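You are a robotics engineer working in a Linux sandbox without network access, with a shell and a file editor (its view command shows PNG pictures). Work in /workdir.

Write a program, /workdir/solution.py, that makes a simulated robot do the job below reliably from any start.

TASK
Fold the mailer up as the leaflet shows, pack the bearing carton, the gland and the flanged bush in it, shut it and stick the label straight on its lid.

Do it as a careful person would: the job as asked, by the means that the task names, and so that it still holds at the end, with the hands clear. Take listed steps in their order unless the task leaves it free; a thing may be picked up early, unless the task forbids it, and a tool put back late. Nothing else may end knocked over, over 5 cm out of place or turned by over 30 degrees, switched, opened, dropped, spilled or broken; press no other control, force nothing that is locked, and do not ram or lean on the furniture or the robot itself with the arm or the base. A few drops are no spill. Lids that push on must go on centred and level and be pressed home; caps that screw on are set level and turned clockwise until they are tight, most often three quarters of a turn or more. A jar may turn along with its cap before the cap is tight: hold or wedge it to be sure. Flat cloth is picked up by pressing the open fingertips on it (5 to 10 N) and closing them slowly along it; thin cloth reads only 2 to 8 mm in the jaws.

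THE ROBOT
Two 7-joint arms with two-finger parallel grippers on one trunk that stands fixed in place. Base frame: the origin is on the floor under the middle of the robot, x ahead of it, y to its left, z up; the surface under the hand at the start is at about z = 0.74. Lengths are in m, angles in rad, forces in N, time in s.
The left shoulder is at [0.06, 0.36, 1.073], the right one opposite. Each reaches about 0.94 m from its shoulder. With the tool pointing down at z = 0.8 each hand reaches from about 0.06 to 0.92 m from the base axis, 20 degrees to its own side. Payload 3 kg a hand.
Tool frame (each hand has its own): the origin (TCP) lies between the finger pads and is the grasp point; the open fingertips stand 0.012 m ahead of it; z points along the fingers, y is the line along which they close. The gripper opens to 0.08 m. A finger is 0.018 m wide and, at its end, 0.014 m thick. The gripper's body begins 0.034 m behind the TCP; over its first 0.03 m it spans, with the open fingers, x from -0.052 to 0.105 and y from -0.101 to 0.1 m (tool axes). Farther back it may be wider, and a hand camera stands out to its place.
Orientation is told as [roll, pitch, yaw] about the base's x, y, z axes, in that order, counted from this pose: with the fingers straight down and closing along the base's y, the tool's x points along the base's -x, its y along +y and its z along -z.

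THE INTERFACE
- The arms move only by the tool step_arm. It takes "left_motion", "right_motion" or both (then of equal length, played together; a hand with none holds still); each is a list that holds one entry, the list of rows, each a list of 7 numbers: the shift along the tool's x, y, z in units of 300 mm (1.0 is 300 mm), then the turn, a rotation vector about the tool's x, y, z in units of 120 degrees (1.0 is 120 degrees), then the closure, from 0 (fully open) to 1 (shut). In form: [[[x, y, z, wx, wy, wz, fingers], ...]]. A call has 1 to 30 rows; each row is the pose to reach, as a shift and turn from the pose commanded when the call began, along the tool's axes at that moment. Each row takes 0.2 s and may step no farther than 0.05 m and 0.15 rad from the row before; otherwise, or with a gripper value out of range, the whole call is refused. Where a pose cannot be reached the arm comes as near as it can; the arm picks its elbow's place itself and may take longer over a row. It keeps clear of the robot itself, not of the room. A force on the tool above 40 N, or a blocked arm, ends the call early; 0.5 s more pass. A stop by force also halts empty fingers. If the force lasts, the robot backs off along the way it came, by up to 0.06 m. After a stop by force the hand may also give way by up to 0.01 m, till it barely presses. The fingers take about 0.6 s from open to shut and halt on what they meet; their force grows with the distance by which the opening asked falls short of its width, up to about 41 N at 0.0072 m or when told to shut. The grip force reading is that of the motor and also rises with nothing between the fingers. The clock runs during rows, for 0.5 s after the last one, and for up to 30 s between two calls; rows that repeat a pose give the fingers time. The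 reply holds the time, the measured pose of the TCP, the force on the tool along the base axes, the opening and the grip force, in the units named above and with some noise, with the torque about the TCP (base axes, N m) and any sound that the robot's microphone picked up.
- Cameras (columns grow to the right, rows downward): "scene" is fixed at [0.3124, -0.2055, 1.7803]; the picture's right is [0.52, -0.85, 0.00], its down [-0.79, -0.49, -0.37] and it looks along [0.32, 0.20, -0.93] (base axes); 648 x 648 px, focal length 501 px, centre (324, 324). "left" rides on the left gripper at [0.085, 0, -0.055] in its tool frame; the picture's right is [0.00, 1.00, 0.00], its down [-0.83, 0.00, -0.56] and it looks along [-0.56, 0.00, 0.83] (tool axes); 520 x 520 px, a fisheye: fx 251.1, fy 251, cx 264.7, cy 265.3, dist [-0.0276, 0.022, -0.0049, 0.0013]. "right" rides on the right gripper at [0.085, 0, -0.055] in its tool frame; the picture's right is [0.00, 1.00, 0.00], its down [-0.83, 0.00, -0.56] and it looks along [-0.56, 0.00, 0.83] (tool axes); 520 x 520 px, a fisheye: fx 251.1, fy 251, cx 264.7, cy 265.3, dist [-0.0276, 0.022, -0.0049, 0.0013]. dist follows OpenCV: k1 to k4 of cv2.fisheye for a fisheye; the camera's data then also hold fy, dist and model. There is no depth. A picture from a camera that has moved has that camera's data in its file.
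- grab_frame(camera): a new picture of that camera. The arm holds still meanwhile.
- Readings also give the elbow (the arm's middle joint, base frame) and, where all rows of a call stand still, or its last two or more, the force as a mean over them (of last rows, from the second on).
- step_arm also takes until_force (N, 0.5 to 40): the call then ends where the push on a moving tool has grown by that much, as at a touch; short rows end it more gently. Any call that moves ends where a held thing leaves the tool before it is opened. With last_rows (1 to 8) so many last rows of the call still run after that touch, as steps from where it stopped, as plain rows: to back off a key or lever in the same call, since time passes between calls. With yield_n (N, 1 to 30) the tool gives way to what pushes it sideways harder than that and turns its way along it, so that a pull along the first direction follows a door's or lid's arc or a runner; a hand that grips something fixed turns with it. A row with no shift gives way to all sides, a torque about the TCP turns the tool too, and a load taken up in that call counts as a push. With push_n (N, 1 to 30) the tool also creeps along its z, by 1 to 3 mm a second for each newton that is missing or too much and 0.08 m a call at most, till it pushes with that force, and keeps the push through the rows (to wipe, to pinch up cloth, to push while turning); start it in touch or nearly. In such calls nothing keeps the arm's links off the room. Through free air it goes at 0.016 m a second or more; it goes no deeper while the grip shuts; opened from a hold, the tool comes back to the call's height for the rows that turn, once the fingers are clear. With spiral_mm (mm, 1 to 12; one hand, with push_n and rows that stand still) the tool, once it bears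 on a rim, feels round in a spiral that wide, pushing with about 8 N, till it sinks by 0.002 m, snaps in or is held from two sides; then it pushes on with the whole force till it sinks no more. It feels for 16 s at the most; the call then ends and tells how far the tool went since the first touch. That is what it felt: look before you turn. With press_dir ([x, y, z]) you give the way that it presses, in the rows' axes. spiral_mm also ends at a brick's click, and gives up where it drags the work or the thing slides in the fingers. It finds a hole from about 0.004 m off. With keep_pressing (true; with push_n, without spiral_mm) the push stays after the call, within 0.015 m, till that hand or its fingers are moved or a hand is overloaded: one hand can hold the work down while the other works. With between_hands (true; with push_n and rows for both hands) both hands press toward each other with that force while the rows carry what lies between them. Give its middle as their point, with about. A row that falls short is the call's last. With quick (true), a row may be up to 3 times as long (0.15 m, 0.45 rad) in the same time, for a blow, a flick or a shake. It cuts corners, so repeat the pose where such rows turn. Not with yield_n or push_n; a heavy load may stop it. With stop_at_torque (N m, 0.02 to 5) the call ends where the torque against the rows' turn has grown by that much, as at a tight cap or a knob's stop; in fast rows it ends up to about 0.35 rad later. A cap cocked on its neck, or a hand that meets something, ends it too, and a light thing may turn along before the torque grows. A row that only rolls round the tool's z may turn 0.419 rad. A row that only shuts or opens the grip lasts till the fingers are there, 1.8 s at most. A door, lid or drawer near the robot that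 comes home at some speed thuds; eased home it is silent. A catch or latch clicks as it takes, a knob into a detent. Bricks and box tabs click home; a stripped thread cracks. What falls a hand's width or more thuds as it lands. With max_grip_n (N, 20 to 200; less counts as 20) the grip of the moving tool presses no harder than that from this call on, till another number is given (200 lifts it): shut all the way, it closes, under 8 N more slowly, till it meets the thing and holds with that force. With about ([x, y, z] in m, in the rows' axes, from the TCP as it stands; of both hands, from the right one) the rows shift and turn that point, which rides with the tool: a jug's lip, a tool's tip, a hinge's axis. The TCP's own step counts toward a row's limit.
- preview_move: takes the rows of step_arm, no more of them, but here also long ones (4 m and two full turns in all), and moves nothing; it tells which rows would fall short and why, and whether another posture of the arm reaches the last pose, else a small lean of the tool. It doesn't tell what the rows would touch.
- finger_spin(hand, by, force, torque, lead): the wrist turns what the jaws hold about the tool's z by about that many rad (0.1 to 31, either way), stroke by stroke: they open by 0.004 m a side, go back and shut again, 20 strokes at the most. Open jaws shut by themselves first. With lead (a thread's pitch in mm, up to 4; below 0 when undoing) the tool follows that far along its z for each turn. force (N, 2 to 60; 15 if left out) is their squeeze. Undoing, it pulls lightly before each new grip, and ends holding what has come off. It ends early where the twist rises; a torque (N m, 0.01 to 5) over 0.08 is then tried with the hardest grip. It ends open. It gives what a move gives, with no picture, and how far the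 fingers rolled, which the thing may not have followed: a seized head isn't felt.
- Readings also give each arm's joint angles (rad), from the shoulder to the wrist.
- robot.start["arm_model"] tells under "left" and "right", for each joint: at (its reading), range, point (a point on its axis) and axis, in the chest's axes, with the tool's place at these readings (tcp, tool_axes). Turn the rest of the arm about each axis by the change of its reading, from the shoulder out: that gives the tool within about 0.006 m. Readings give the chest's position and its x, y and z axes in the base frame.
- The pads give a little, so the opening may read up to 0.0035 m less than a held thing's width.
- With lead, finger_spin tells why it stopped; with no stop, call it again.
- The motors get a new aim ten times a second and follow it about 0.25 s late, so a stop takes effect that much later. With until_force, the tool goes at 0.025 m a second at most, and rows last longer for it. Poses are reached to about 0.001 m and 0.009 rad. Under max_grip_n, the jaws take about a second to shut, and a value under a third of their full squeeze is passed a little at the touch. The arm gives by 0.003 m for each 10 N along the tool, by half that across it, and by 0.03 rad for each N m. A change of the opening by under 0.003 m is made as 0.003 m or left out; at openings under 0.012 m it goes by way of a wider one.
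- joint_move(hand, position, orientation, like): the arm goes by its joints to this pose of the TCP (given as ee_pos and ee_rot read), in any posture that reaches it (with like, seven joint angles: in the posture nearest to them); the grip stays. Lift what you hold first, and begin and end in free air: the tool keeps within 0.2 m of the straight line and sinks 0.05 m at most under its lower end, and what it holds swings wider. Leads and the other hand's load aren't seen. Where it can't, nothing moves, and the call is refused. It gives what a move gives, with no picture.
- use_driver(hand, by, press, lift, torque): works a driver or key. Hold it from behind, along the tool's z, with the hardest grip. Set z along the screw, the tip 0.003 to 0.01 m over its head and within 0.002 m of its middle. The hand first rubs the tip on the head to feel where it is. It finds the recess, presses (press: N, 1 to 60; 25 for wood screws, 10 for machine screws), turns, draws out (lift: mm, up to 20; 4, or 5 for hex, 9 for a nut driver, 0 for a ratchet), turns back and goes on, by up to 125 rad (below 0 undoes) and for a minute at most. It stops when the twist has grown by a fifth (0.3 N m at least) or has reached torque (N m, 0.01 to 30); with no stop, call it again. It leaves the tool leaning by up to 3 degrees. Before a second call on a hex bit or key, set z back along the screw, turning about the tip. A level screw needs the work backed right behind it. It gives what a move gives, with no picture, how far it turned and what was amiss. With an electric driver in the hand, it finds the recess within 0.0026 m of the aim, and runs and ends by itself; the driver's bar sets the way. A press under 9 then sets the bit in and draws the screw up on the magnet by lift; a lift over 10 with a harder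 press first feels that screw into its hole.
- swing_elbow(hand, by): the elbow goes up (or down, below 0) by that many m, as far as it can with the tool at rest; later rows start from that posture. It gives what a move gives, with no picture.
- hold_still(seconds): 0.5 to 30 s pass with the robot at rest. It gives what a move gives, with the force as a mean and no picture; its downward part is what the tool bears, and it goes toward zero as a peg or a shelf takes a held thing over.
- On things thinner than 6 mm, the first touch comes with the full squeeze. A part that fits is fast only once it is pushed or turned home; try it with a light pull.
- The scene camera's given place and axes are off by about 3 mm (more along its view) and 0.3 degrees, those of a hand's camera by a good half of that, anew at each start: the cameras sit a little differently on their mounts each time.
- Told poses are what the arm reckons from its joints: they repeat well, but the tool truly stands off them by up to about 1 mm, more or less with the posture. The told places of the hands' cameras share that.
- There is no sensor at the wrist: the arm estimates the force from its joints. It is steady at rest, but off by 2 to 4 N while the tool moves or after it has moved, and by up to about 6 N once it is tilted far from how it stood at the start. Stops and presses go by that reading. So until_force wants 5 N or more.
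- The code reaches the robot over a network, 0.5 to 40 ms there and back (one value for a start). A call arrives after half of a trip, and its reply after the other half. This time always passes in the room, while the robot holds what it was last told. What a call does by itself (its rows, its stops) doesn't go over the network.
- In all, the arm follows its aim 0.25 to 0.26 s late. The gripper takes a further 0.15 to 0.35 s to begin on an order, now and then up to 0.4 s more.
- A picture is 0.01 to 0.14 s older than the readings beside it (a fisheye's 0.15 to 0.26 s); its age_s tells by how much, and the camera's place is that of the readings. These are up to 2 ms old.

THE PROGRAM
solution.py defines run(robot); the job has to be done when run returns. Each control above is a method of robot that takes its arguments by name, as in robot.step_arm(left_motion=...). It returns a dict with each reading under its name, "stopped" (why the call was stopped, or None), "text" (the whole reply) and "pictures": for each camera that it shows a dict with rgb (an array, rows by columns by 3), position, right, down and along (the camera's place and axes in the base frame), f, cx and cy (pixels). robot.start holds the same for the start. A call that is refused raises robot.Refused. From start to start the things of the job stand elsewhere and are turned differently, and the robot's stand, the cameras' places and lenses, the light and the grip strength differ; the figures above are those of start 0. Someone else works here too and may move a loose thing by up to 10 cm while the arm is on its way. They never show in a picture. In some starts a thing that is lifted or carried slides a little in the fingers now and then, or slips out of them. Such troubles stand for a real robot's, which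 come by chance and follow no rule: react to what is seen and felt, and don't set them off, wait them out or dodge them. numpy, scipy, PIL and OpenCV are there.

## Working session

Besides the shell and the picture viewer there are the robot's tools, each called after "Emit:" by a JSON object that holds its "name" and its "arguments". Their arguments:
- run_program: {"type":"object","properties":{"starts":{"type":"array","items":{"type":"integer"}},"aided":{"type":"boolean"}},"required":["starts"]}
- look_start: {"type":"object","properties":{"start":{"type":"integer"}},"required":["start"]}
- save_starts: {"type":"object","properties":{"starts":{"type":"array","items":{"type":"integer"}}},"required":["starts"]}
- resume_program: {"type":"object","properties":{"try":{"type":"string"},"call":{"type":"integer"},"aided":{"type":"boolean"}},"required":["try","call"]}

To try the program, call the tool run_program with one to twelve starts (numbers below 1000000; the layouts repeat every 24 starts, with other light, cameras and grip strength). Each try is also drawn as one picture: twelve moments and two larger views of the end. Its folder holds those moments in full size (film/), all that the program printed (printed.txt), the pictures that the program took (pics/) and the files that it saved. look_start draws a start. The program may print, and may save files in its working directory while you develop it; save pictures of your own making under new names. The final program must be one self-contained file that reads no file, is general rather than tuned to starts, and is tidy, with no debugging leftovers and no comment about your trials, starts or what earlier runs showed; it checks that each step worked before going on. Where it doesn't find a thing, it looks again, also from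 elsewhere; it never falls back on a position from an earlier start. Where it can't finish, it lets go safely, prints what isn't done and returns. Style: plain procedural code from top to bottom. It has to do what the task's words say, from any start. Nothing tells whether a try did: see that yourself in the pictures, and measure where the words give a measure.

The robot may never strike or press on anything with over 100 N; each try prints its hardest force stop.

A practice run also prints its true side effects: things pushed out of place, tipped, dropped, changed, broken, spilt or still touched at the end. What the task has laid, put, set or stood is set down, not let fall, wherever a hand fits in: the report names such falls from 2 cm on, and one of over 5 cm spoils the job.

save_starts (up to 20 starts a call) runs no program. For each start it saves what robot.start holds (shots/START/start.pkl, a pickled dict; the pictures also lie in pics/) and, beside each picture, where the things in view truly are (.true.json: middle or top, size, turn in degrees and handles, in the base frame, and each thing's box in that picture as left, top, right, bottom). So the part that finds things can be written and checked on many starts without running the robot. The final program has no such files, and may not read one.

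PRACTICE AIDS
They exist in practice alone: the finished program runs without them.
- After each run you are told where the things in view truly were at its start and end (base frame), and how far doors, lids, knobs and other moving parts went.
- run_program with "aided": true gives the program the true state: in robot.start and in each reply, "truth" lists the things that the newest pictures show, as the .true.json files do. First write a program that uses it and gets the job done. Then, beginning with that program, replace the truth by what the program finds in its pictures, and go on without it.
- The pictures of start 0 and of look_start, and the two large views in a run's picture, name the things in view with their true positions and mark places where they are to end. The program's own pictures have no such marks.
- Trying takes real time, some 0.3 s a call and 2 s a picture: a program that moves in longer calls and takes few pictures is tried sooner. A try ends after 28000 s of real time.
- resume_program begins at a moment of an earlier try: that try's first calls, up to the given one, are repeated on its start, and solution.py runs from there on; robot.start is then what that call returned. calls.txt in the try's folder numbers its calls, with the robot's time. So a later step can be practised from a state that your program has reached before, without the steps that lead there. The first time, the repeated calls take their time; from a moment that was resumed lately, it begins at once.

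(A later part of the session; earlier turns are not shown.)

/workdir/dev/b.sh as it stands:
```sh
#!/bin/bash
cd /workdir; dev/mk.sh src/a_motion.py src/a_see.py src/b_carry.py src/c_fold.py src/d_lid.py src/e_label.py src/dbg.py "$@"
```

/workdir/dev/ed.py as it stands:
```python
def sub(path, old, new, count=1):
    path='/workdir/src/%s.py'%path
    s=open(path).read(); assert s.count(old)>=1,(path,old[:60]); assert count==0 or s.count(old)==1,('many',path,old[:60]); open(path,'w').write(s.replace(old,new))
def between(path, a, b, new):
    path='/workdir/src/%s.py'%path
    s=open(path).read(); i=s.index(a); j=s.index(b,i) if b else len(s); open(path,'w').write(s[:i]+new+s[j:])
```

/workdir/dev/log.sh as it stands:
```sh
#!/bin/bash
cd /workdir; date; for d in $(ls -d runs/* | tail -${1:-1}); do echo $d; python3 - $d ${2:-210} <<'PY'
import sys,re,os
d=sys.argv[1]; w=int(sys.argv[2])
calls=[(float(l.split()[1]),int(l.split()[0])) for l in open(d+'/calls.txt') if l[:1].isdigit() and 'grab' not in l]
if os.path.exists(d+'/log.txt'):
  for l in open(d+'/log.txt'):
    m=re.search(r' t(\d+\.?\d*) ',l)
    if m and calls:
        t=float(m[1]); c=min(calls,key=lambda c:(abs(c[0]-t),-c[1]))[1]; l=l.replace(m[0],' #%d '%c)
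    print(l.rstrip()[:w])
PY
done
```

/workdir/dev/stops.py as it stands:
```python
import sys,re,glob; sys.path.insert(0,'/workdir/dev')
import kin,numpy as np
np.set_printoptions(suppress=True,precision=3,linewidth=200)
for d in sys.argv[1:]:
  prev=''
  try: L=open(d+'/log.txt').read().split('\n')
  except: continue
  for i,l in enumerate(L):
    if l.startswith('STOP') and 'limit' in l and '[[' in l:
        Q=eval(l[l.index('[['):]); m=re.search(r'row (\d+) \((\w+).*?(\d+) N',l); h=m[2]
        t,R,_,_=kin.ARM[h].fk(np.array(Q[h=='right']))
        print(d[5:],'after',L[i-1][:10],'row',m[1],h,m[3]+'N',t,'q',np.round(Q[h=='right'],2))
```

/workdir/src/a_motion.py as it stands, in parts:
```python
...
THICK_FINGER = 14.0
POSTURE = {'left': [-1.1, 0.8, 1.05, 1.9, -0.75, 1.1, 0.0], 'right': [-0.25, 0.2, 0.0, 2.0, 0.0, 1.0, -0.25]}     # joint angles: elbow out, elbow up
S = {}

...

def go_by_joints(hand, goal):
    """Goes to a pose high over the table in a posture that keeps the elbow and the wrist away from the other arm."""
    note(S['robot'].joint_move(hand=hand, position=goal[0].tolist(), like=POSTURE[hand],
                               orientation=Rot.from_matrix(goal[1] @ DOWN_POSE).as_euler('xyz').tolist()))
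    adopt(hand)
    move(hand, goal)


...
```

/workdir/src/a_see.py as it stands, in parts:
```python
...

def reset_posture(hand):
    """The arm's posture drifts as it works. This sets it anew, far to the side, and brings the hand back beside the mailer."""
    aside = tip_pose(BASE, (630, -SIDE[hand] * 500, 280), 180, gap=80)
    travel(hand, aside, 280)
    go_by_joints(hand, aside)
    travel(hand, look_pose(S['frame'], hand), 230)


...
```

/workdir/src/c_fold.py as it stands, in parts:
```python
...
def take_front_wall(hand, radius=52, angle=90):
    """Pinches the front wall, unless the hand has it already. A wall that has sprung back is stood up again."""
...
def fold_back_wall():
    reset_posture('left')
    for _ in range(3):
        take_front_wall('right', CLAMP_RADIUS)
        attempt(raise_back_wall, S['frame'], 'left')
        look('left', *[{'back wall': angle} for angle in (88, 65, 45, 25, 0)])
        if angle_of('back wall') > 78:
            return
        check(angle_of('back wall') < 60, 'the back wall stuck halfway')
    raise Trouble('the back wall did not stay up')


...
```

```bash
cd /workdir && cat src/d_lid.py src/e_label.py
```

```text
# ---------------------------------------------------------------- packing

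PACKING = {'gland': (-49, -22, 12, 15), 'flanged bush': (49, -22, 12, 15), 'bearing carton': (0, -2, 0, 24)}


def packing_pose(frame, name, above=0.0, gap=0.0):
    x, y, lean, z = PACKING[name]
    return tip_pose(frame, (x, y, z + above), -90, 180 if x > 0 else 0, lean, gap=gap)


def put_in(name):
    """Brings a part round the lid's wing and sets it down in the box. Tells whether it stayed in the fingers till there."""
    travel('right', look_pose(S['frame'], 'right', (60, 0, 0)), 260)
    pick_part(name)
    see_mailer(['right'])
    for height in (60, 270, 270):
        frame = S['frame']
        beside = [(*tip_pose(frame, point, -90)[:2], None) for point in ((-265, 20, 90), (-175, -12, 90))]
        if local(frame, S['aim']['left'][0])[1] > 0 or height > 60:
            move('left', *route('left', beside[0], height), beside[1])
        travel('left', packing_pose(frame, name, 70), 100)
        if not has_moved('right'):
            break
    if holds_part(name):
        play({'left': [packing_pose(frame, name, 12)]}, step=16)
        play({'left': [packing_pose(frame, name)]}, step=3); st('down', frame)
    held = holds_part(name)
    let_go('left', opening('left') + 7)
    move('left', packing_pose(frame, name, 72, None), *beside[::-1])
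    if not held:
        travel('left', tip_pose(frame, (-20, 10, 240), -90, gap=80), 260)
        see_part(name, take_pictures('left'))
        travel('left', beside[0], 260)
    return held


def in_box(name):
    x, y, _ = local(S['frame'], (*S['parts'][name][:2], TABLE))
    return abs(x) < 82 and abs(y) < 50


def pack():
    for name in PACKING:
        check(any(put_in(name) or in_box(name) for _ in range(4)), 'the %s did not get into the box' % name); where()
        del S['parts'][name]


# ---------------------------------------------------------------- the lid

LID_HINGE = np.array([0.0, 59.0, 66.6])
LID_LENGTH, WING_HINGE = 114.6, 87.0


def wing_pose(frame, hand, x, y, gap, z=128):
    """A hand that comes from its own side, with the fingers closing across the upright lid."""
    return tip_pose(frame, (SIDE[hand] * (x + 3.5), y, z), outward(hand), outward(hand), 66, gap=gap)


def fold_wing(frame, hand):
    """The front finger sweeps the wing round, and the fingers then squeeze it flat on the lid."""
    def sweep(angle, z=128):
        return wing_pose(frame, hand, WING_HINGE + 44 * cos(angle) + MID * sin(angle),
                         LID_HINGE[1] - 44 * sin(angle) + MID * cos(angle) + THICK_FINGER + 20, 40, z)
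    travel(hand, wing_pose(frame, hand, 175, 110, 40), 190)
    move(hand, sweep(-20), step=25); st('behind', frame)
    move(hand, *[sweep(angle) for angle in (0, 15, 30, 45, 60, 75, 90)], step=12); st('90', frame)
    move(hand, wing_pose(frame, hand, 62, 49, 40), step=8); st('in', frame)
    move(hand, *[wing_pose(frame, hand, 62, 58 - gap * 9 / 40, gap) for gap in (32, 24, 16, 8, 0, 0)], max_grip_n=200); st('squeezed', frame)
    check(4 < opening(hand) < 9, 'the %s wing is not folded' % hand)


def leave_wing(frame, hand):
    move(hand, *[wing_pose(frame, hand, 62, 58 - gap * 9 / 40, gap) for gap in (12, 12, 24, 40, 40)]); st('opened', frame)
    move(hand, wing_pose(frame, hand, 130, 49, 40), step=14); st('rest', frame)


def lid_point(lid, tuck, radius):
    """A point (Y, z) on the outside of the lid or its tuck, that far from the crease between them (below 0: on the lid)."""
    angle = lid + (tuck if radius > 0 else 0)
    return LID_HINGE[1:] + LID_LENGTH * np.array([-sin(lid), cos(lid)]) + [MID * cos(angle) - radius * sin(angle), MID * sin(angle) + radius * cos(angle)]


def tuck_pose(frame, hand, point, lean, gap, back):
    return tip_pose(frame, (0, *point), outward(hand), -90, lean, back, gap)


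def straddling(frame, hand, lid):
    """The fingertips on both faces of the lid's front corner."""
    front, rear = lid_point(lid, 110, 42), lid_point(lid, 110, -46)
    return tuck_pose(frame, hand, (front + rear) / 2, np.degrees(np.arctan2(*(rear - front)[::-1])), np.linalg.norm(rear - front), 0)


def fold_tuck(frame, hand):
    """The front finger sweeps the tuck over, and the rear one then closes on the lid behind it."""
    def sweep(angle, gap=76):
        back = np.interp(angle, (35, 70), (THICK_FINGER, 0)) + gap / 2
        return tuck_pose(frame, hand, lid_point(0, angle, np.interp(angle, (35, 70), (48, 42))), np.interp(angle, (-25, 35), (-8, -32)), gap, -back)
    travel(hand, sweep(-25), 275); st('behind', frame)
    move(hand, *[sweep(angle) for angle in (0, 15, 35, 55, 70)], step=10); st('70', frame)
    move(hand, *[sweep(angle) for angle in (85, 100, 110)], step=8); st('110', frame)
    move(hand, sweep(110, 66), *[straddling(frame, hand, 0)] * 3, step=6); st('straddled', frame)


def shut_lid(frame, hand):
    """The fingers swing the lid down with its tuck bent in, till the tuck is behind the front wall, and one presses it home."""
    def pressing(lid, lean, gap=80):
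        return tuck_pose(frame, hand, lid_point(lid, 0, -46), lean, gap, gap / 2)
    for lids in ((8, 16, 24, 32), (38, 44, 50), (55, 60, 64)):
        move(hand, *[straddling(frame, hand, lid) for lid in lids], step=9, swing=4); st('lid %d' % lids[-1], frame)
    move(hand, pressing(68, 20, 53), pressing(72, 10, 53), step=4, swing=4); st('open', frame)
    move(hand, *[pressing(lid, 0) for lid in (78, 82, 86, 90)], step=5, swing=4); st('lid 90', frame)
    move(hand, raised(pressing(90, 0), -3), step=1); st('pressed', frame)
    move(hand, raised(pressing(90, 0), 80), step=10); st('off', frame)


def shut():
    """Folds the wings and the tuck, each while the other hand holds the box, and shuts the lid."""
    for hand in HANDS:
        reset_posture(hand)
    for _ in range(3):
        travel('left', pinch_pose(S['frame'], 'left', 90, 90, 30), 100)
        if not has_moved('right'):
            break
        travel('left', look_pose(S['frame'], 'left'), 270)
    take_front_wall('left', 50, 88.5)
    if apart(S['frame'], S['work']) > 25:
        travel('right', look_pose(S['work'], 'right', (60, 0, 40)), 270)
        move('left', *[pinch_pose(frame, 'left', 88.5, 50.5) for frame in way_to_work(S['frame'])], step=12, swing=3)
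        S['frame'] = S['work']
        see_mailer(['right'])
    frame = S['frame']
    fold_wing(frame, 'right')
    leave_front_wall('left')
    fold_wing(frame, 'left')
    leave_wing(frame, 'left')
    fold_tuck(frame, 'left')
    leave_wing(frame, 'right')
    shut_lid(frame, 'left')
    travel_both({hand: look_pose(frame, hand) for hand in HANDS}, 200)
    see_mailer(HANDS, *[{'lid': lid, 'tuck': 90, 'left wing': 95, 'right wing': 95} for lid in (90, 70, 50)]); where()
    check(angle_of('lid') > 84, 'the lid did not stay shut')


# ---------------------------------------------------------------- the label

LABEL_LENGTH, LABEL_FLAP = 80.0, 26.7
LID_TOP, LID_MIDDLE = 68.3, 1.7
LABEL_DEPTH = 20.0              # mm of the label in the fingers
LIFTED, TIPPED = 52.0, 114.0    # slopes of the label's near third while the fingers close, and when a fingertip presses the rest down
PAD_SLOPE = 68.0                # steeper than the lifted label, so that its glue stays off the pad


def label_roll(label):
    """The sideways lean that keeps the right hand from leaning toward its own shoulder."""
    return np.copysign(20.0, wrap(label[2] + 92 - from_shoulder('right', label)[1]))


def label_pose(frame, roll, edge, slope, gap=0.0, depth=LABEL_DEPTH):
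    """The label's near edge (Y, z) lies on the front finger's pad, which has that slope, `depth` mm from its tip."""
    lean = turn(UP, frame[2]) @ turn((1, 0, 0), 90 - slope) @ turn((0, 1, 0), roll)
    return place(frame, (0, *edge)) + lean @ (0, gap / 2, TIP - depth) / 1000, lean @ turn(UP, 180) @ DOWN_POSE, gap


def label_edge(far_edge, top, *slopes):
    """Where the label's near edge is when its thirds slope up by these angles from its far edge."""
    return np.array([far_edge - LABEL_FLAP * cos(np.array(slopes)).sum(), top + LABEL_FLAP * sin(np.array(slopes)).sum()])


def take_label(label, hand):
    """The front finger lifts the label's overhanging third. The fingers close round it, slide down it, pinch it and peel the rest off."""
    roll = label_roll(label)

    def lifting(slope, gap=76, depth=15, clear=0):
        return label_pose(label, roll, label_edge(LABEL_LENGTH / 2 - clear, FEEDER_TOP, slope, 0, 0), PAD_SLOPE, gap, depth)

    def peeling(*slopes, gap=0, clear=0):
        return (*label_pose(label, roll, label_edge(LABEL_LENGTH / 2 - clear, FEEDER_TOP, *slopes), slopes[0])[:2], gap)
    travel(hand, raised(lifting(0, clear=14), 30), 170)
    move(hand, lifting(0, depth=24, clear=10), lifting(0, depth=24, clear=3), step=8)
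    move(hand, lifting(0), lifting(20), step=4)
    move(hand, lifting(40, depth=13), lifting(LIFTED, depth=12), step=4); lb('lifted', label)
    move(hand, *[lifting(LIFTED, gap, 12) for gap in range(72, 15, -4)], max_grip_n=20); lb('near', label)
    move(hand, raised(peeling(82, 0, 0, gap=16), 3), peeling(82, 0, 0, gap=16), step=2, swing=4); lb('nearer', label)
    grip(hand, 0, 3); lb('pinched', label)
    move(hand, *[peeling(82, *slopes, clear=8) for slopes in ((30, 0), (55, 25), (82, 82))], step=8)
    move(hand, raised(S['aim'][hand], 30))


def lay_label(roll):
    """Lays the label down from its far edge. The rear fingertip presses it on while the front finger leaves its glue."""
    def laying(*slopes, gap=0):
        return label_pose(S['frame'], roll, label_edge(LID_MIDDLE + LABEL_LENGTH / 2, LID_TOP, *slopes), slopes[0], gap)

    def pressing(gap):
        position, rotation, _ = laying(TIPPED, 0, 0)
        return 2 * position - laying(TIPPED, 0, 0, gap=gap)[0] - 0.0055 * UP, rotation, gap
    for _ in range(3):
        travel('right', raised(laying(72, 72, 72), 30), 185)
        if not has_moved('right'):
            break
    move('right', raised(laying(72, 72, 72), 10), step=10)
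    move('right', *[laying(*slopes) for slopes in ((72, 72, 72), (72, 60, 45), (72, 45, 20), (76, 28, 0), (TIPPED, 10, 0))], step=6, swing=5); lb('a_down')
    move('right', pressing(0), pressing(0), step=1.5); lb('b_press')
    move('right', *[pressing(gap) for gap in range(4, 45, 4)]); lb('c_open')
    move('right', raised(pressing(44), 50), step=12); lb('d_off')


def press_label(frame):
    travel('right', tip_pose(frame, (0, 0, LID_TOP + 25), -90), 110)
    for gap, y in product((0, 26), (0, 27, -27)):
        down = [tip_pose(frame, (0, LID_MIDDLE + y, LID_TOP + z), -90, gap=gap) for z in (4, 1, -1, -3, -5, -7, -7, 4)]
        move('right', *down, step=12)


def draw_label_back(label, home):
    """Two fingertips draw a label that has slid on its feeder back to where it overhung."""
    def on(frame, z):
        return tip_pose(frame, (0, 20, FEEDER_TOP + z), -90, gap=24)
    travel('right', on(label, 25), 170)
    move('right', on(label, 3), step=10)
    move('right', on(label, -1.5), on(home, -1.5), step=2, swing=2)
    move('right', on(home, 25), step=8)


def fetch_label():
    """Peels the label off its feeder with the right hand. Returns where it lay."""
    for _ in range(4):
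        home = S['label']
        travel('right', tip_pose((max(0.4, home[0] + 0.03), home[1], 0), (0, 0, FEEDER_TOP + 110), 180, gap=80), 200)
        home = see_label(take_pictures('right'), home, 0.03)
        attempt(take_label, home, 'right')
        pictures = take_pictures('right'); keep(pictures, 'taken')
        score, label = find_label(pictures, home, 0.06, feeder=False); log('left on feeder %.2f' % score, np.round(local(home, (*label[:2], TABLE)), 1)); lab('taken', home)
        if score < 0.6 and S['aim']['right'][2] == 0:
            return home
        if score > 0.6 and apart(label, home) > 5:
            draw_label_back(label, home)
    raise Trouble('the label did not come off its feeder')


def stick_label():
    travel('left', rest_pose('left'), 250)
    lay_label(label_roll(fetch_label())); lab('laid', S['frame'])
    for _ in range(3):
        press_label(S['frame'])
        travel('right', tip_pose(S['frame'], (0, 50, 190), -90, gap=80), 200)
        if not has_moved('right'):
            break
    middle = (*place(S['frame'], (0, LID_MIDDLE, 0))[:2], S['frame'][2])
    pictures = take_pictures('right'); keep(pictures, 'onlid')
    score, label = fit_label(pictures, middle, LID_TOP, (14, 10, 7, 5, 3, 2)); log('on lid %.2f' % score, np.round(local(middle, (*label[:2], TABLE)), 1), round(label[2] - middle[2], 1)); lab('pressed', S['frame'])
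    check(score > 0.8 and abs(label[2] - middle[2]) < 8, 'the label does not lie straight on the lid')


# ---------------------------------------------------------------- the job

def stand_clear():
    """Sets down a part that is still held, lets go, and takes the hands away."""
    for hand in HANDS:
        position, rotation = measured(hand)
        if S['aim'][hand][2] == 0 and opening(hand) > 20:
            adopt(hand)
            play({hand: [(np.array([*position[:2], TABLE + (GRASP_HEIGHT + TIP) / 1000]), rotation, 0)]}, step=5, until_force=8)
        if position[2] < TABLE + 0.19:
            back_off(hand)
    play({hand: route(hand, rest_pose(hand), 270) for hand in HANDS})


def run(robot):
    begin(robot)
    steps = [('finding the things', survey), ('raising the front wall', bring_to_work), ('folding the mailer up', erect),
             ('packing the parts', pack), ('shutting the lid', shut), ('sticking the label on', stick_label)]; steps = resumed(steps)
    try:
        while steps:
            steps[0][1]()
            del steps[0]; stage(steps)
        print('The mailer is folded, packed, shut and labelled.')
    except (Trouble, robot.Refused) as trouble:
        print('Stopped, as %s. Not done: %s.' % (trouble, ', '.join(name for name, _ in steps))); failed(trouble)
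    stand_clear()
```

```bash
cd /workdir && python3 - <<'E'
import sys; sys.path.insert(0,'dev')
from ed import *
sub('a_motion',"""POSTURE = {'left': [-1.1, 0.8, 1.05, 1.9, -0.75, 1.1, 0.0], 'right': [-0.25, 0.2, 0.0, 2.0, 0.0, 1.0, -0.25]}     # joint angles: elbow out, elbow up
""","""WORKING = {'left': [0.25, 0.2, 0.0, 2.0, 0.0, 1.0, 0.25], 'right': [-0.25, 0.2, 0.0, 2.0, 0.0, 1.0, -0.25]}     # joint angles: elbows up
HOLDING = {**WORKING, 'left': [-1.1, 0.8, 1.05, 1.9, -0.75, 1.1, 0.0]}                                          # the left elbow out
""")
sub('a_motion',"def go_by_joints(hand, goal):","def go_by_joints(hand, goal, posture=WORKING):")
sub('a_motion',"like=POSTURE[hand]","like=posture[hand]")
sub('a_see',"def reset_posture(hand):","def reset_posture(hand, posture=WORKING):")
sub('a_see',"go_by_joints(hand, aside)","go_by_joints(hand, aside, posture)")
sub('c_fold',"""    reset_posture('left')
    for _ in range(3):""","""    for _ in range(3):""")
sub('c_fold',"""    reset_posture(hand)
    take_front_wall(hand, radius, angle)""","""    reset_posture(hand, HOLDING)
    take_front_wall(hand, radius, angle)""")
sub('d_lid',"reset_posture(hand)","reset_posture(hand, HOLDING)")
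E
dev/b.sh
```

```text
(no output)
```

Emit:
{"name": "run_program", "arguments": {"starts": [105,73,74,75], "aided": true}}

```text
start 105: the program ran to its end; ended at 663 s after 382 calls; force stops 0; side effects: none; picture: runs/140_start105/film.png
truly, at the start (base frame, m): mailer middle [0.34, -0.046, 0.741], turned -76.0 degrees; bearing carton middle [0.287, 0.299, 0.748], turned -15.0 degrees; mailer inside top [0.344, -0.045, 0.743], turned -76.0 degrees; gland middle [0.597, 0.372, 0.748], turned -167.0 degrees; flanged bush middle [0.483, 0.295, 0.749], turned 106.0 degrees; label middle [0.374, -0.368, 0.815], turned -79.0 degrees; mailer right lid wing middle [0.544, -0.109, 0.741], turned to 0.0 degrees (shut 90.0, open 0.0); leaflet middle [0.807, -0.084, 0.873], turned -85.0 degrees; mailer right back ear middle [0.457, -0.141, 0.741], turned to 0.0 degrees (shut 90.0, open 0.0); mailer lid middle [0.516, -0.001, 0.741], turned to -0.0 degrees (shut 90.0, open 0.0); mailer tuck flap middle [0.6, 0.02, 0.741], turned to -0.0 degrees (shut 90.0, open 0.0); mailer back wall middle [0.429, -0.023, 0.741], turned to -0.0 degrees (shut 90.0, open 0.0); mailer right wall top middle [0.381, -0.208, 0.741], turned to 0.0 degrees (shut 90.0, open 0.0); mailer right inner wall middle [0.39, -0.242, 0.741], turned to 0.0 degrees (shut 90.0, open 0.0); mailer right outer wall middle [0.372, -0.173, 0.741], turned to -0.0 degrees (shut 90.0, open 0.0); label feeder middle [0.417, -0.36, 0.777], turned -79.0 degrees
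truly, at the end (base frame, m): label middle [0.462, 0.217, 0.806], turned -91.0 degrees; mailer left wall top middle [0.463, 0.318, 0.807], turned to 90.0 degrees (shut 90.0, open 0.0); label feeder middle [0.417, -0.36, 0.777], turned -79.0 degrees; mailer left outer wall middle [0.463, 0.321, 0.774], turned to 89.6 degrees (shut 90.0, open 0.0); mailer left lid wing middle [0.464, 0.31, 0.78], turned to 90.2 degrees (shut 90.0, open 0.0); mailer lid middle [0.462, 0.223, 0.804], turned to 91.5 degrees (shut 90.0, open 0.0); mailer back wall middle [0.52, 0.221, 0.774], turned to 90.8 degrees (shut 90.0, open 0.0); mailer tuck flap middle [0.405, 0.224, 0.773], turned to 88.1 degrees (shut 90.0, open 0.0); mailer front wall middle [0.402, 0.224, 0.774], turned to 89.4 degrees (shut 90.0, open 0.0); mailer right wall top middle [0.459, 0.127, 0.807], turned to 88.6 degrees (shut 90.0, open 0.0); mailer right inner wall middle [0.459, 0.131, 0.775], turned to 90.7 degrees (shut 90.0, open 0.0); mailer right outer wall middle [0.459, 0.124, 0.774], turned to 89.6 degrees (shut 90.0, open 0.0)
truly, parts that move: mailer right lid wing turns from 90 (shut) to 0 (open) degrees: 0 at the start, 0 to 172 on the way, 103.2 at the end; mailer right back ear turns from 90 (shut) to 0 (open) degrees: 0 at the start, 0 to 172 on the way, 89.5 at the end; mailer lid turns from 90 (shut) to 0 (open) degrees: -0 at the start, -2.2 to 91.5 on the way, 91.5 at the end; mailer tuck flap turns from 90 (shut) to 0 (open) degrees: -0 at the start, -0 to 111.4 on the way, 88.1 at the end; mailer back wall turns from 90 (shut) to 0 (open) degrees: -0 at the start, -0 to 91.2 on the way, 90.8 at the end; mailer right wall top turns from 90 (shut) to 0 (open) degrees: 0 at the start, 0 to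 88.7 on the way, 88.6 at the end; mailer right inner wall turns from 90 (shut) to 0 (open) degrees: 0 at the start, 0 to 107.9 on the way, 90.7 at the end; mailer right outer wall turns from 90 (shut) to 0 (open) degrees: -0 at the start, -0 to 90.4 on the way, 89.6 at the end
The mailer is folded, packed, shut and labelled.

start 73: the program ran to its end; ended at 708 s after 418 calls; force stops 1, the hardest at 41 N; side effects: none; picture: runs/140_start73/film.png
truly, at the start (base frame, m): mailer middle [0.58, -0.236, 0.741], turned -8.0 degrees; bearing carton middle [0.45, 0.166, 0.748], turned -34.0 degrees; mailer inside top [0.58, -0.232, 0.743], turned -8.0 degrees; gland middle [0.652, 0.284, 0.748], turned 131.0 degrees; flanged bush middle [0.396, 0.071, 0.749], turned 149.0 degrees; label middle [0.435, -0.415, 0.815], turned -119.0 degrees; label feeder middle [0.473, -0.436, 0.777], turned -119.0 degrees; mailer front wall middle [0.567, -0.326, 0.741], turned to 0.0 degrees (shut 90.0, open 0.0); mailer left front ear middle [0.447, -0.308, 0.741], turned to -0.0 degrees (shut 90.0, open 0.0); mailer tuck flap middle [0.617, 0.029, 0.741], turned to -0.0 degrees (shut 90.0, open 0.0); mailer left outer wall middle [0.45, -0.218, 0.741], turned to -0.0 degrees (shut 90.0, open 0.0); mailer right front ear middle [0.687, -0.342, 0.741], turned to -0.0 degrees (shut 90.0, open 0.0); mailer left wall top middle [0.414, -0.212, 0.741], turned to 0.0 degrees (shut 90.0, open 0.0); mailer left inner wall middle [0.379, -0.208, 0.741], turned to 0.0 degrees (shut 90.0, open 0.0); mailer lid middle [0.605, -0.056, 0.741], turned to -0.0 degrees (shut 90.0, open 0.0); mailer left lid wing middle [0.495, -0.04, 0.741], turned to 0.0 degrees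 (shut 90.0, open 0.0)
truly, at the end (base frame, m): mailer middle [0.479, 0.095, 0.741], turned -91.0 degrees; label middle [0.478, 0.094, 0.806], turned -91.0 degrees; label feeder middle [0.473, -0.436, 0.777], turned -119.0 degrees; mailer left wall top middle [0.48, 0.19, 0.807], turned to 89.7 degrees (shut 90.0, open 0.0); mailer left outer wall middle [0.48, 0.193, 0.774], turned to 89.6 degrees (shut 90.0, open 0.0); mailer left lid wing middle [0.481, 0.182, 0.78], turned to 90.1 degrees (shut 90.0, open 0.0); mailer left inner wall middle [0.48, 0.186, 0.775], turned to 89.6 degrees (shut 90.0, open 0.0); mailer lid middle [0.479, 0.095, 0.804], turned to 91.5 degrees (shut 90.0, open 0.0); mailer front wall middle [0.419, 0.095, 0.774], turned to 89.4 degrees (shut 90.0, open 0.0); mailer tuck flap middle [0.423, 0.095, 0.773], turned to 88.1 degrees (shut 90.0, open 0.0); mailer back wall middle [0.537, 0.094, 0.774], turned to 90.8 degrees (shut 90.0, open 0.0)
truly, parts that move: mailer front wall turns from 90 (shut) to 0 (open) degrees: 0 at the start, 0 to 142.6 on the way, 89.4 at the end; mailer left front ear turns from 90 (shut) to 0 (open) degrees: -0 at the start, -2.6 to 170.4 on the way, 89.5 at the end; mailer tuck flap turns from 90 (shut) to 0 (open) degrees: -0 at the start, -0 to 108.8 on the way, 88.1 at the end; mailer left outer wall turns from 90 (shut) to 0 (open) degrees: -0 at the start, -0 to 90.4 on the way, 89.6 at the end; mailer right front ear turns from 90 (shut) to 0 (open) degrees: -0 at the start, -16 to 171.9 on the way, 89.5 at the end; mailer left wall top turns from 90 (shut) to 0 (open) degrees: 0 at the start, 0 to 89.9 on the way, 89.7 at the end; mailer left inner wall turns from 90 (shut) to 0 (open) degrees: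 0 at the start, 0 to 109.5 on the way, 89.6 at the end; mailer lid turns from 90 (shut) to 0 (open) degrees: -0 at the start, -2.2 to 91.5 on the way, 91.5 at the end
The mailer is folded, packed, shut and labelled.

start 74: the program ran to its end; ended at 666 s after 381 calls; force stops 0; side effects: none; picture: runs/140_start74/film.png
truly, at the start (base frame, m): mailer middle [0.526, 0.071, 0.741], turned -106.0 degrees; bearing carton middle [0.702, 0.279, 0.748], turned 161.0 degrees; mailer inside top [0.53, 0.07, 0.743], turned -106.0 degrees; gland middle [0.41, 0.23, 0.748], turned 16.0 degrees; flanged bush middle [0.549, 0.328, 0.749], turned 136.0 degrees; label middle [0.701, -0.293, 0.815], turned -100.0 degrees; mailer left inner wall middle [0.583, 0.265, 0.741], turned to 0.0 degrees (shut 90.0, open 0.0); mailer left wall top middle [0.573, 0.231, 0.741], turned to 0.0 degrees (shut 90.0, open 0.0); mailer left front ear middle [0.474, 0.213, 0.741], turned to -0.0 degrees (shut 90.0, open 0.0); mailer left outer wall middle [0.563, 0.197, 0.741], turned to -0.0 degrees (shut 90.0, open 0.0); mailer right lid wing middle [0.669, -0.087, 0.741], turned to 0.0 degrees (shut 90.0, open 0.0); label feeder middle [0.743, -0.301, 0.777], turned -100.0 degrees; mailer right back ear middle [0.578, -0.071, 0.741], turned to 0.0 degrees (shut 90.0, open 0.0); mailer left back ear middle [0.647, 0.162, 0.741], turned to 0.0 degrees (shut 90.0, open 0.0); mailer right wall top middle [0.479, -0.089, 0.741], turned to 0.0 degrees (shut 90.0, open 0.0); mailer right inner wall middle [0.469, -0.123, 0.741], turned to 0.0 degrees (shut 90.0, open 0.0)
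truly, at the end (base frame, m): label middle [0.481, 0.093, 0.806], turned -90.0 degrees; mailer left wall top middle [0.484, 0.188, 0.807], turned to 89.3 degrees (shut 90.0, open 0.0); mailer left outer wall middle [0.484, 0.192, 0.774], turned to 89.6 degrees (shut 90.0, open 0.0); mailer left inner wall middle [0.484, 0.185, 0.775], turned to 90.1 degrees (shut 90.0, open 0.0); mailer left lid wing middle [0.485, 0.18, 0.78], turned to 91.5 degrees (shut 90.0, open 0.0); label feeder middle [0.743, -0.301, 0.777], turned -100.0 degrees; mailer lid middle [0.484, 0.093, 0.804], turned to 91.5 degrees (shut 90.0, open 0.0); mailer front wall middle [0.424, 0.094, 0.774], turned to 89.4 degrees (shut 90.0, open 0.0); mailer tuck flap middle [0.427, 0.094, 0.773], turned to 88.1 degrees (shut 90.0, open 0.0); mailer back wall middle [0.542, 0.093, 0.774], turned to 90.8 degrees (shut 90.0, open 0.0)
truly, parts that move: mailer left inner wall turns from 90 (shut) to 0 (open) degrees: 0 at the start, 0 to 108.4 on the way, 90.1 at the end; mailer left wall top turns from 90 (shut) to 0 (open) degrees: 0 at the start, 0 to 89.4 on the way, 89.3 at the end; mailer left front ear turns from 90 (shut) to 0 (open) degrees: -0 at the start, -1.1 to 171.6 on the way, 89.5 at the end; mailer left outer wall turns from 90 (shut) to 0 (open) degrees: -0 at the start, -0 to 90.4 on the way, 89.6 at the end; mailer right lid wing turns from 90 (shut) to 0 (open) degrees: 0 at the start, 0 to 172 on the way, 103.2 at the end; mailer right back ear turns from 90 (shut) to 0 (open) degrees: 0 at the start, 0 to 172 on the way, 89.5 at the end; mailer left back ear turns from 90 (shut) to 0 (open) degrees: 0 at the start, 0 to 172 on the way, 89.5 at the end; mailer right wall top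 turns from 90 (shut) to 0 (open) degrees: 0 at the start, 0 to 89.3 on the way, 89.2 at the end
The mailer is folded, packed, shut and labelled.

start 75: the program ran to its end; ended at 723 s after 412 calls; force stops 0; side effects: none; picture: runs/140_start75/film.png
truly, at the start (base frame, m): mailer middle [0.42, -0.025, 0.741], turned -78.0 degrees; bearing carton middle [0.373, 0.286, 0.748], turned 179.0 degrees; mailer inside top [0.424, -0.024, 0.743], turned -78.0 degrees; gland middle [0.671, 0.185, 0.748], turned 23.0 degrees; flanged bush middle [0.461, 0.268, 0.749], turned -13.0 degrees; label middle [0.624, -0.402, 0.815], turned -85.0 degrees; label feeder middle [0.666, -0.399, 0.777], turned -85.0 degrees; mailer right back ear middle [0.534, -0.125, 0.741], turned to 0.0 degrees (shut 90.0, open 0.0); mailer right lid wing middle [0.622, -0.096, 0.741], turned to 0.0 degrees (shut 90.0, open 0.0); mailer right inner wall middle [0.463, -0.223, 0.741], turned to 0.0 degrees (shut 90.0, open 0.0); mailer right wall top middle [0.455, -0.188, 0.741], turned to 0.0 degrees (shut 90.0, open 0.0); mailer right outer wall middle [0.448, -0.153, 0.741], turned to -0.0 degrees (shut 90.0, open 0.0); leaflet middle [0.877, -0.103, 0.873], turned -90.0 degrees; mailer left inner wall middle [0.378, 0.173, 0.741], turned to 0.0 degrees (shut 90.0, open 0.0); mailer left back ear middle [0.483, 0.112, 0.741], turned to 0.0 degrees (shut 90.0, open 0.0); mailer left wall top middle [0.386, 0.138, 0.741], turned to 0.0 degrees (shut 90.0, open 0.0)
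truly, at the end (base frame, m): label middle [0.465, 0.089, 0.806], turned -91.0 degrees; label feeder middle [0.666, -0.399, 0.777], turned -85.0 degrees; mailer left wall top middle [0.464, 0.187, 0.807], turned to 88.5 degrees (shut 90.0, open 0.0); mailer left outer wall middle [0.464, 0.191, 0.774], turned to 89.6 degrees (shut 90.0, open 0.0); mailer left inner wall middle [0.464, 0.184, 0.775], turned to 90.9 degrees (shut 90.0, open 0.0); mailer left lid wing middle [0.465, 0.179, 0.78], turned to 90.7 degrees (shut 90.0, open 0.0); mailer lid middle [0.464, 0.092, 0.804], turned to 91.5 degrees (shut 90.0, open 0.0); mailer back wall middle [0.522, 0.092, 0.774], turned to 90.8 degrees (shut 90.0, open 0.0); mailer tuck flap middle [0.407, 0.093, 0.773], turned to 88.1 degrees (shut 90.0, open 0.0); mailer front wall middle [0.404, 0.093, 0.774], turned to 89.4 degrees (shut 90.0, open 0.0)
truly, parts that move: mailer right back ear turns from 90 (shut) to 0 (open) degrees: 0 at the start, 0 to 172 on the way, 89.5 at the end; mailer right lid wing turns from 90 (shut) to 0 (open) degrees: 0 at the start, 0 to 172 on the way, 103.2 at the end; mailer right inner wall turns from 90 (shut) to 0 (open) degrees: 0 at the start, 0 to 99.8 on the way, 90.6 at the end; mailer right wall top turns from 90 (shut) to 0 (open) degrees: 0 at the start, 0 to 89 on the way, 88.8 at the end; mailer right outer wall turns from 90 (shut) to 0 (open) degrees: -0 at the start, -0 to 90.4 on the way, 89.6 at the end; mailer left inner wall turns from 90 (shut) to 0 (open) degrees: 0 at the start, 0 to 107.9 on the way, 90.9 at the end; mailer left back ear turns from 90 (shut) to 0 (open) degrees: 0 at the start, 0 to 172 on the way, 89.5 at the end; mailer left wall top turns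 from 90 (shut) to 0 (open) degrees: 0 at the start, 0 to 88.7 on the way, 88.5 at the end
The mailer is folded, packed, shut and labelled.
```

View /workdir/runs/140_start105/film.png

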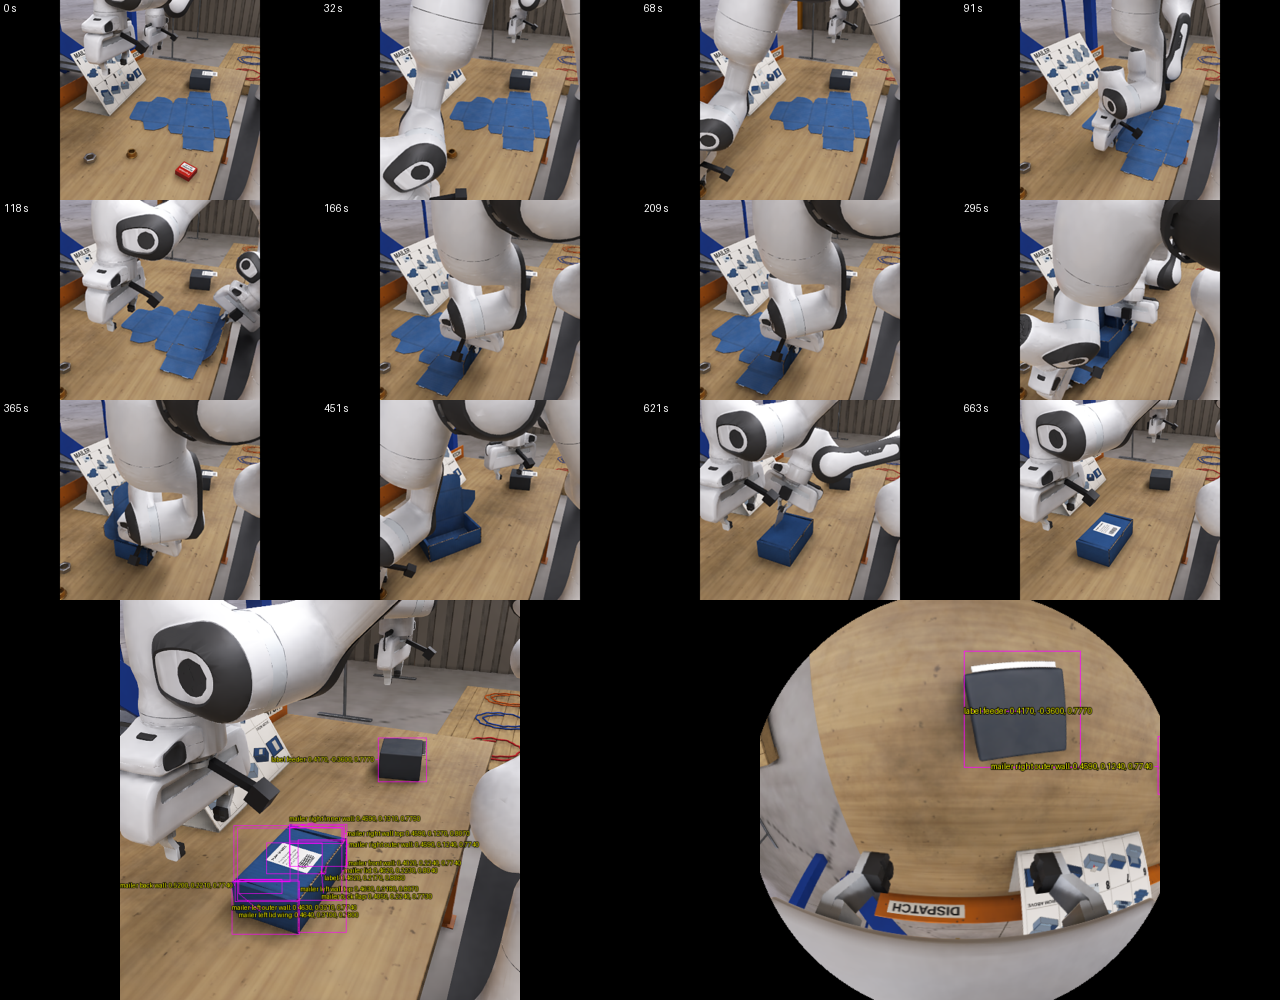

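```bash
cd /workdir && cat dev/brief.sh; for r in 105 73 74 75; do echo == $r; grep -h "STOP\|ATTEMPT\|POSTURE\|VISION\|TROUBLE\|on lid\|left on\|^parts" runs/140_start$r/log.txt | cut -c1-170; done; python3 dev/stops.py runs/140_start73
```

```text
#!/bin/bash
cd /workdir; dev/log.sh ${1:-1} ${2:-190} | grep -E "^(Sat|Sun|Mon|runs|STOP|TROUBLE|ATTEMPT|trouble|edge|palm|label pr|label laid|POSTURE|parts|tipped.*tilt[0-5])|VISION OFF|moved [0-9][0-9]|thud|crack" | sed -E 's/ F\([-0-9 ]*\) g/ g/g; s/\(the readings.*//; s/; the commanded.*//; s/^(palm.*#[0-9]+) .*/\1/; s/the force on the tool passed its //' | awk '/^parts/{p=$0;next} /^runs/{if(p)print p;p=""} {print} END{if(p)print p}'
== 105
v27 r t424.6 fit 258 err(28.7 -28.3 30.3) moved 138.0  VISION OFF
parts [('b', -154, -303, 8, 0), ('g', -50, -21, 11, 0), ('f', -264, -109, 9, 0)]
parts [('b', -155, -303, 8, 0), ('g', -50, -21, 11, 0), ('f', 49, -19, 12, 0)]
parts [('b', -1, -2, 11, 0), ('g', -50, -21, 11, 0), ('f', 49, -19, 12, 0)]
parts [('b', 0, -6, 11, 0), ('g', -51, -30, 11, 0), ('f', 49, -28, 12, 0)]
left on feeder 0.27 [ 1.5 18.   0. ]
v42 r t619.5 fit 1 err(4.5 -1.4 -0.3) moved 1.5 lw=95/90 rw=95/103 VISION OFF
on lid 1.00 [4. 0. 0.] -0.3
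== 73
STOP stopped in row 5 (left hand): the held thing left the tool; the commanded pose is now the  [] [[0.038, 0.656, 0.028, 1.983, -0.035, 0.504, 0.023], [-0.063, -0.237, -
STOP stopped in row 9 (left hand): the held thing left the tool; the commanded pose is now the  [] [[-0.164, 0.206, 0.024, 2.862, -0.094, 0.068, 0.101], [-0.065, -0.239, 
STOP stopped in row 20 (left hand): the force on the tool passed its limit at 41 N (the reading [] [[-0.209, 0.545, 0.506, 2.435, -0.867, 0.34, -0.113], [0.539, 0.428, -0
v31 r t477.4 fit 111 err(13.1 -18.1 14.5) moved 92.2  VISION OFF
parts [('b', -318, -66, 8, 0), ('g', -49, -23, 11, 0), ('f', -269, -239, 9, 0)]
parts [('b', -318, -66, 8, 0), ('g', -49, -23, 11, 0), ('f', 51, -23, 12, 0)]
parts [('b', 1, -6, 11, 0), ('g', -49, -23, 11, 0), ('f', 51, -23, 12, 0)]
STOP stopped in row 5 (left hand): the held thing left the tool; the commanded pose is now the  [] [[-0.419, 0.895, 1.052, 1.712, -0.358, 1.532, -0.799], [0.281, 0.478, 0
parts [('b', 0, -10, 11, 0), ('g', -51, -33, 11, 0), ('f', 49, -29, 12, 0)]
left on feeder 0.28 [-64.5  24.3   0. ]
v45 r t663.2 fit 1 err(0.8 -3.1 -0.1) moved 1.8 lw=95/90 rw=95/103 VISION OFF
on lid 1.00 [ 0.2 -0.4  0. ] -0.3
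== 74
STOP stopped in row 5 (right hand): the held thing left the tool; the commanded pose is now the [] [[-0.494, 0.471, 0.707, 2.623, -1.042, 0.159, -0.389], [0.88, 0.559, -0
parts [('b', -231, 226, 8, 0), ('g', -49, -24, 11, 0), ('f', -272, 148, 9, 0)]
parts [('b', -231, 226, 8, 0), ('g', -50, -24, 11, 0), ('f', 50, -21, 12, 0)]
parts [('b', 0, -4, 11, 0), ('g', -50, -24, 11, 0), ('f', 50, -21, 12, 0)]
parts [('b', 0, -5, 11, 0), ('g', -50, -29, 11, 0), ('f', 50, -25, 12, 0)]
left on feeder 0.17 [-60.9  18.    0. ]
v39 r t622.5 fit 1 err(-1.3 -3.5 0.1) moved 1.3 rw=95/103 VISION OFF
on lid 1.00 [-0.1 -2.3  0. ] 0.3
== 75
STOP stopped in row 15 (right hand): the held thing left the tool; the commanded pose is now th [] [[-0.442, 0.442, 0.661, 2.651, -1.047, 0.119, -0.365], [0.915, 0.541, -
v28 r t446.0 fit 206 err(22.2 -25.6 23.8) moved 128.8  VISION OFF
parts [('b', -274, -311, 8, 0), ('g', -49, -24, 11, 0), ('f', -284, -131, 9, 0)]
STOP stopped in row 4 (left hand): the held thing left the tool; the commanded pose is now the  [] [[-0.806, 0.319, 0.707, 2.454, -0.405, 0.492, 0.178], [0.749, -0.239, -
parts [('b', -274, -312, 8, 0), ('g', -49, -23, 11, 0), ('f', 50, -23, 12, 0)]
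parts [('b', 1, -5, 11, 0), ('g', -49, -23, 11, 0), ('f', 50, -23, 12, 0)]
parts [('b', 0, -8, 11, 0), ('g', -51, -30, 11, 0), ('f', 50, -30, 12, 0)]
left on feeder 0.23 [ 1.3 22.9  0. ]
v47 r t679.7 fit 1 err(3.4 -1.1 -0.0) moved 1.9 lw=95/91 rw=95/103 VISION OFF
on lid 1.00 [2.9 2.2 0. ] -0.5
140_start73 after down t105. row 20 left 41N [0.469 0.166 0.753] q [-0.21  0.55  0.51  2.44 -0.87  0.34 -0.11]
```

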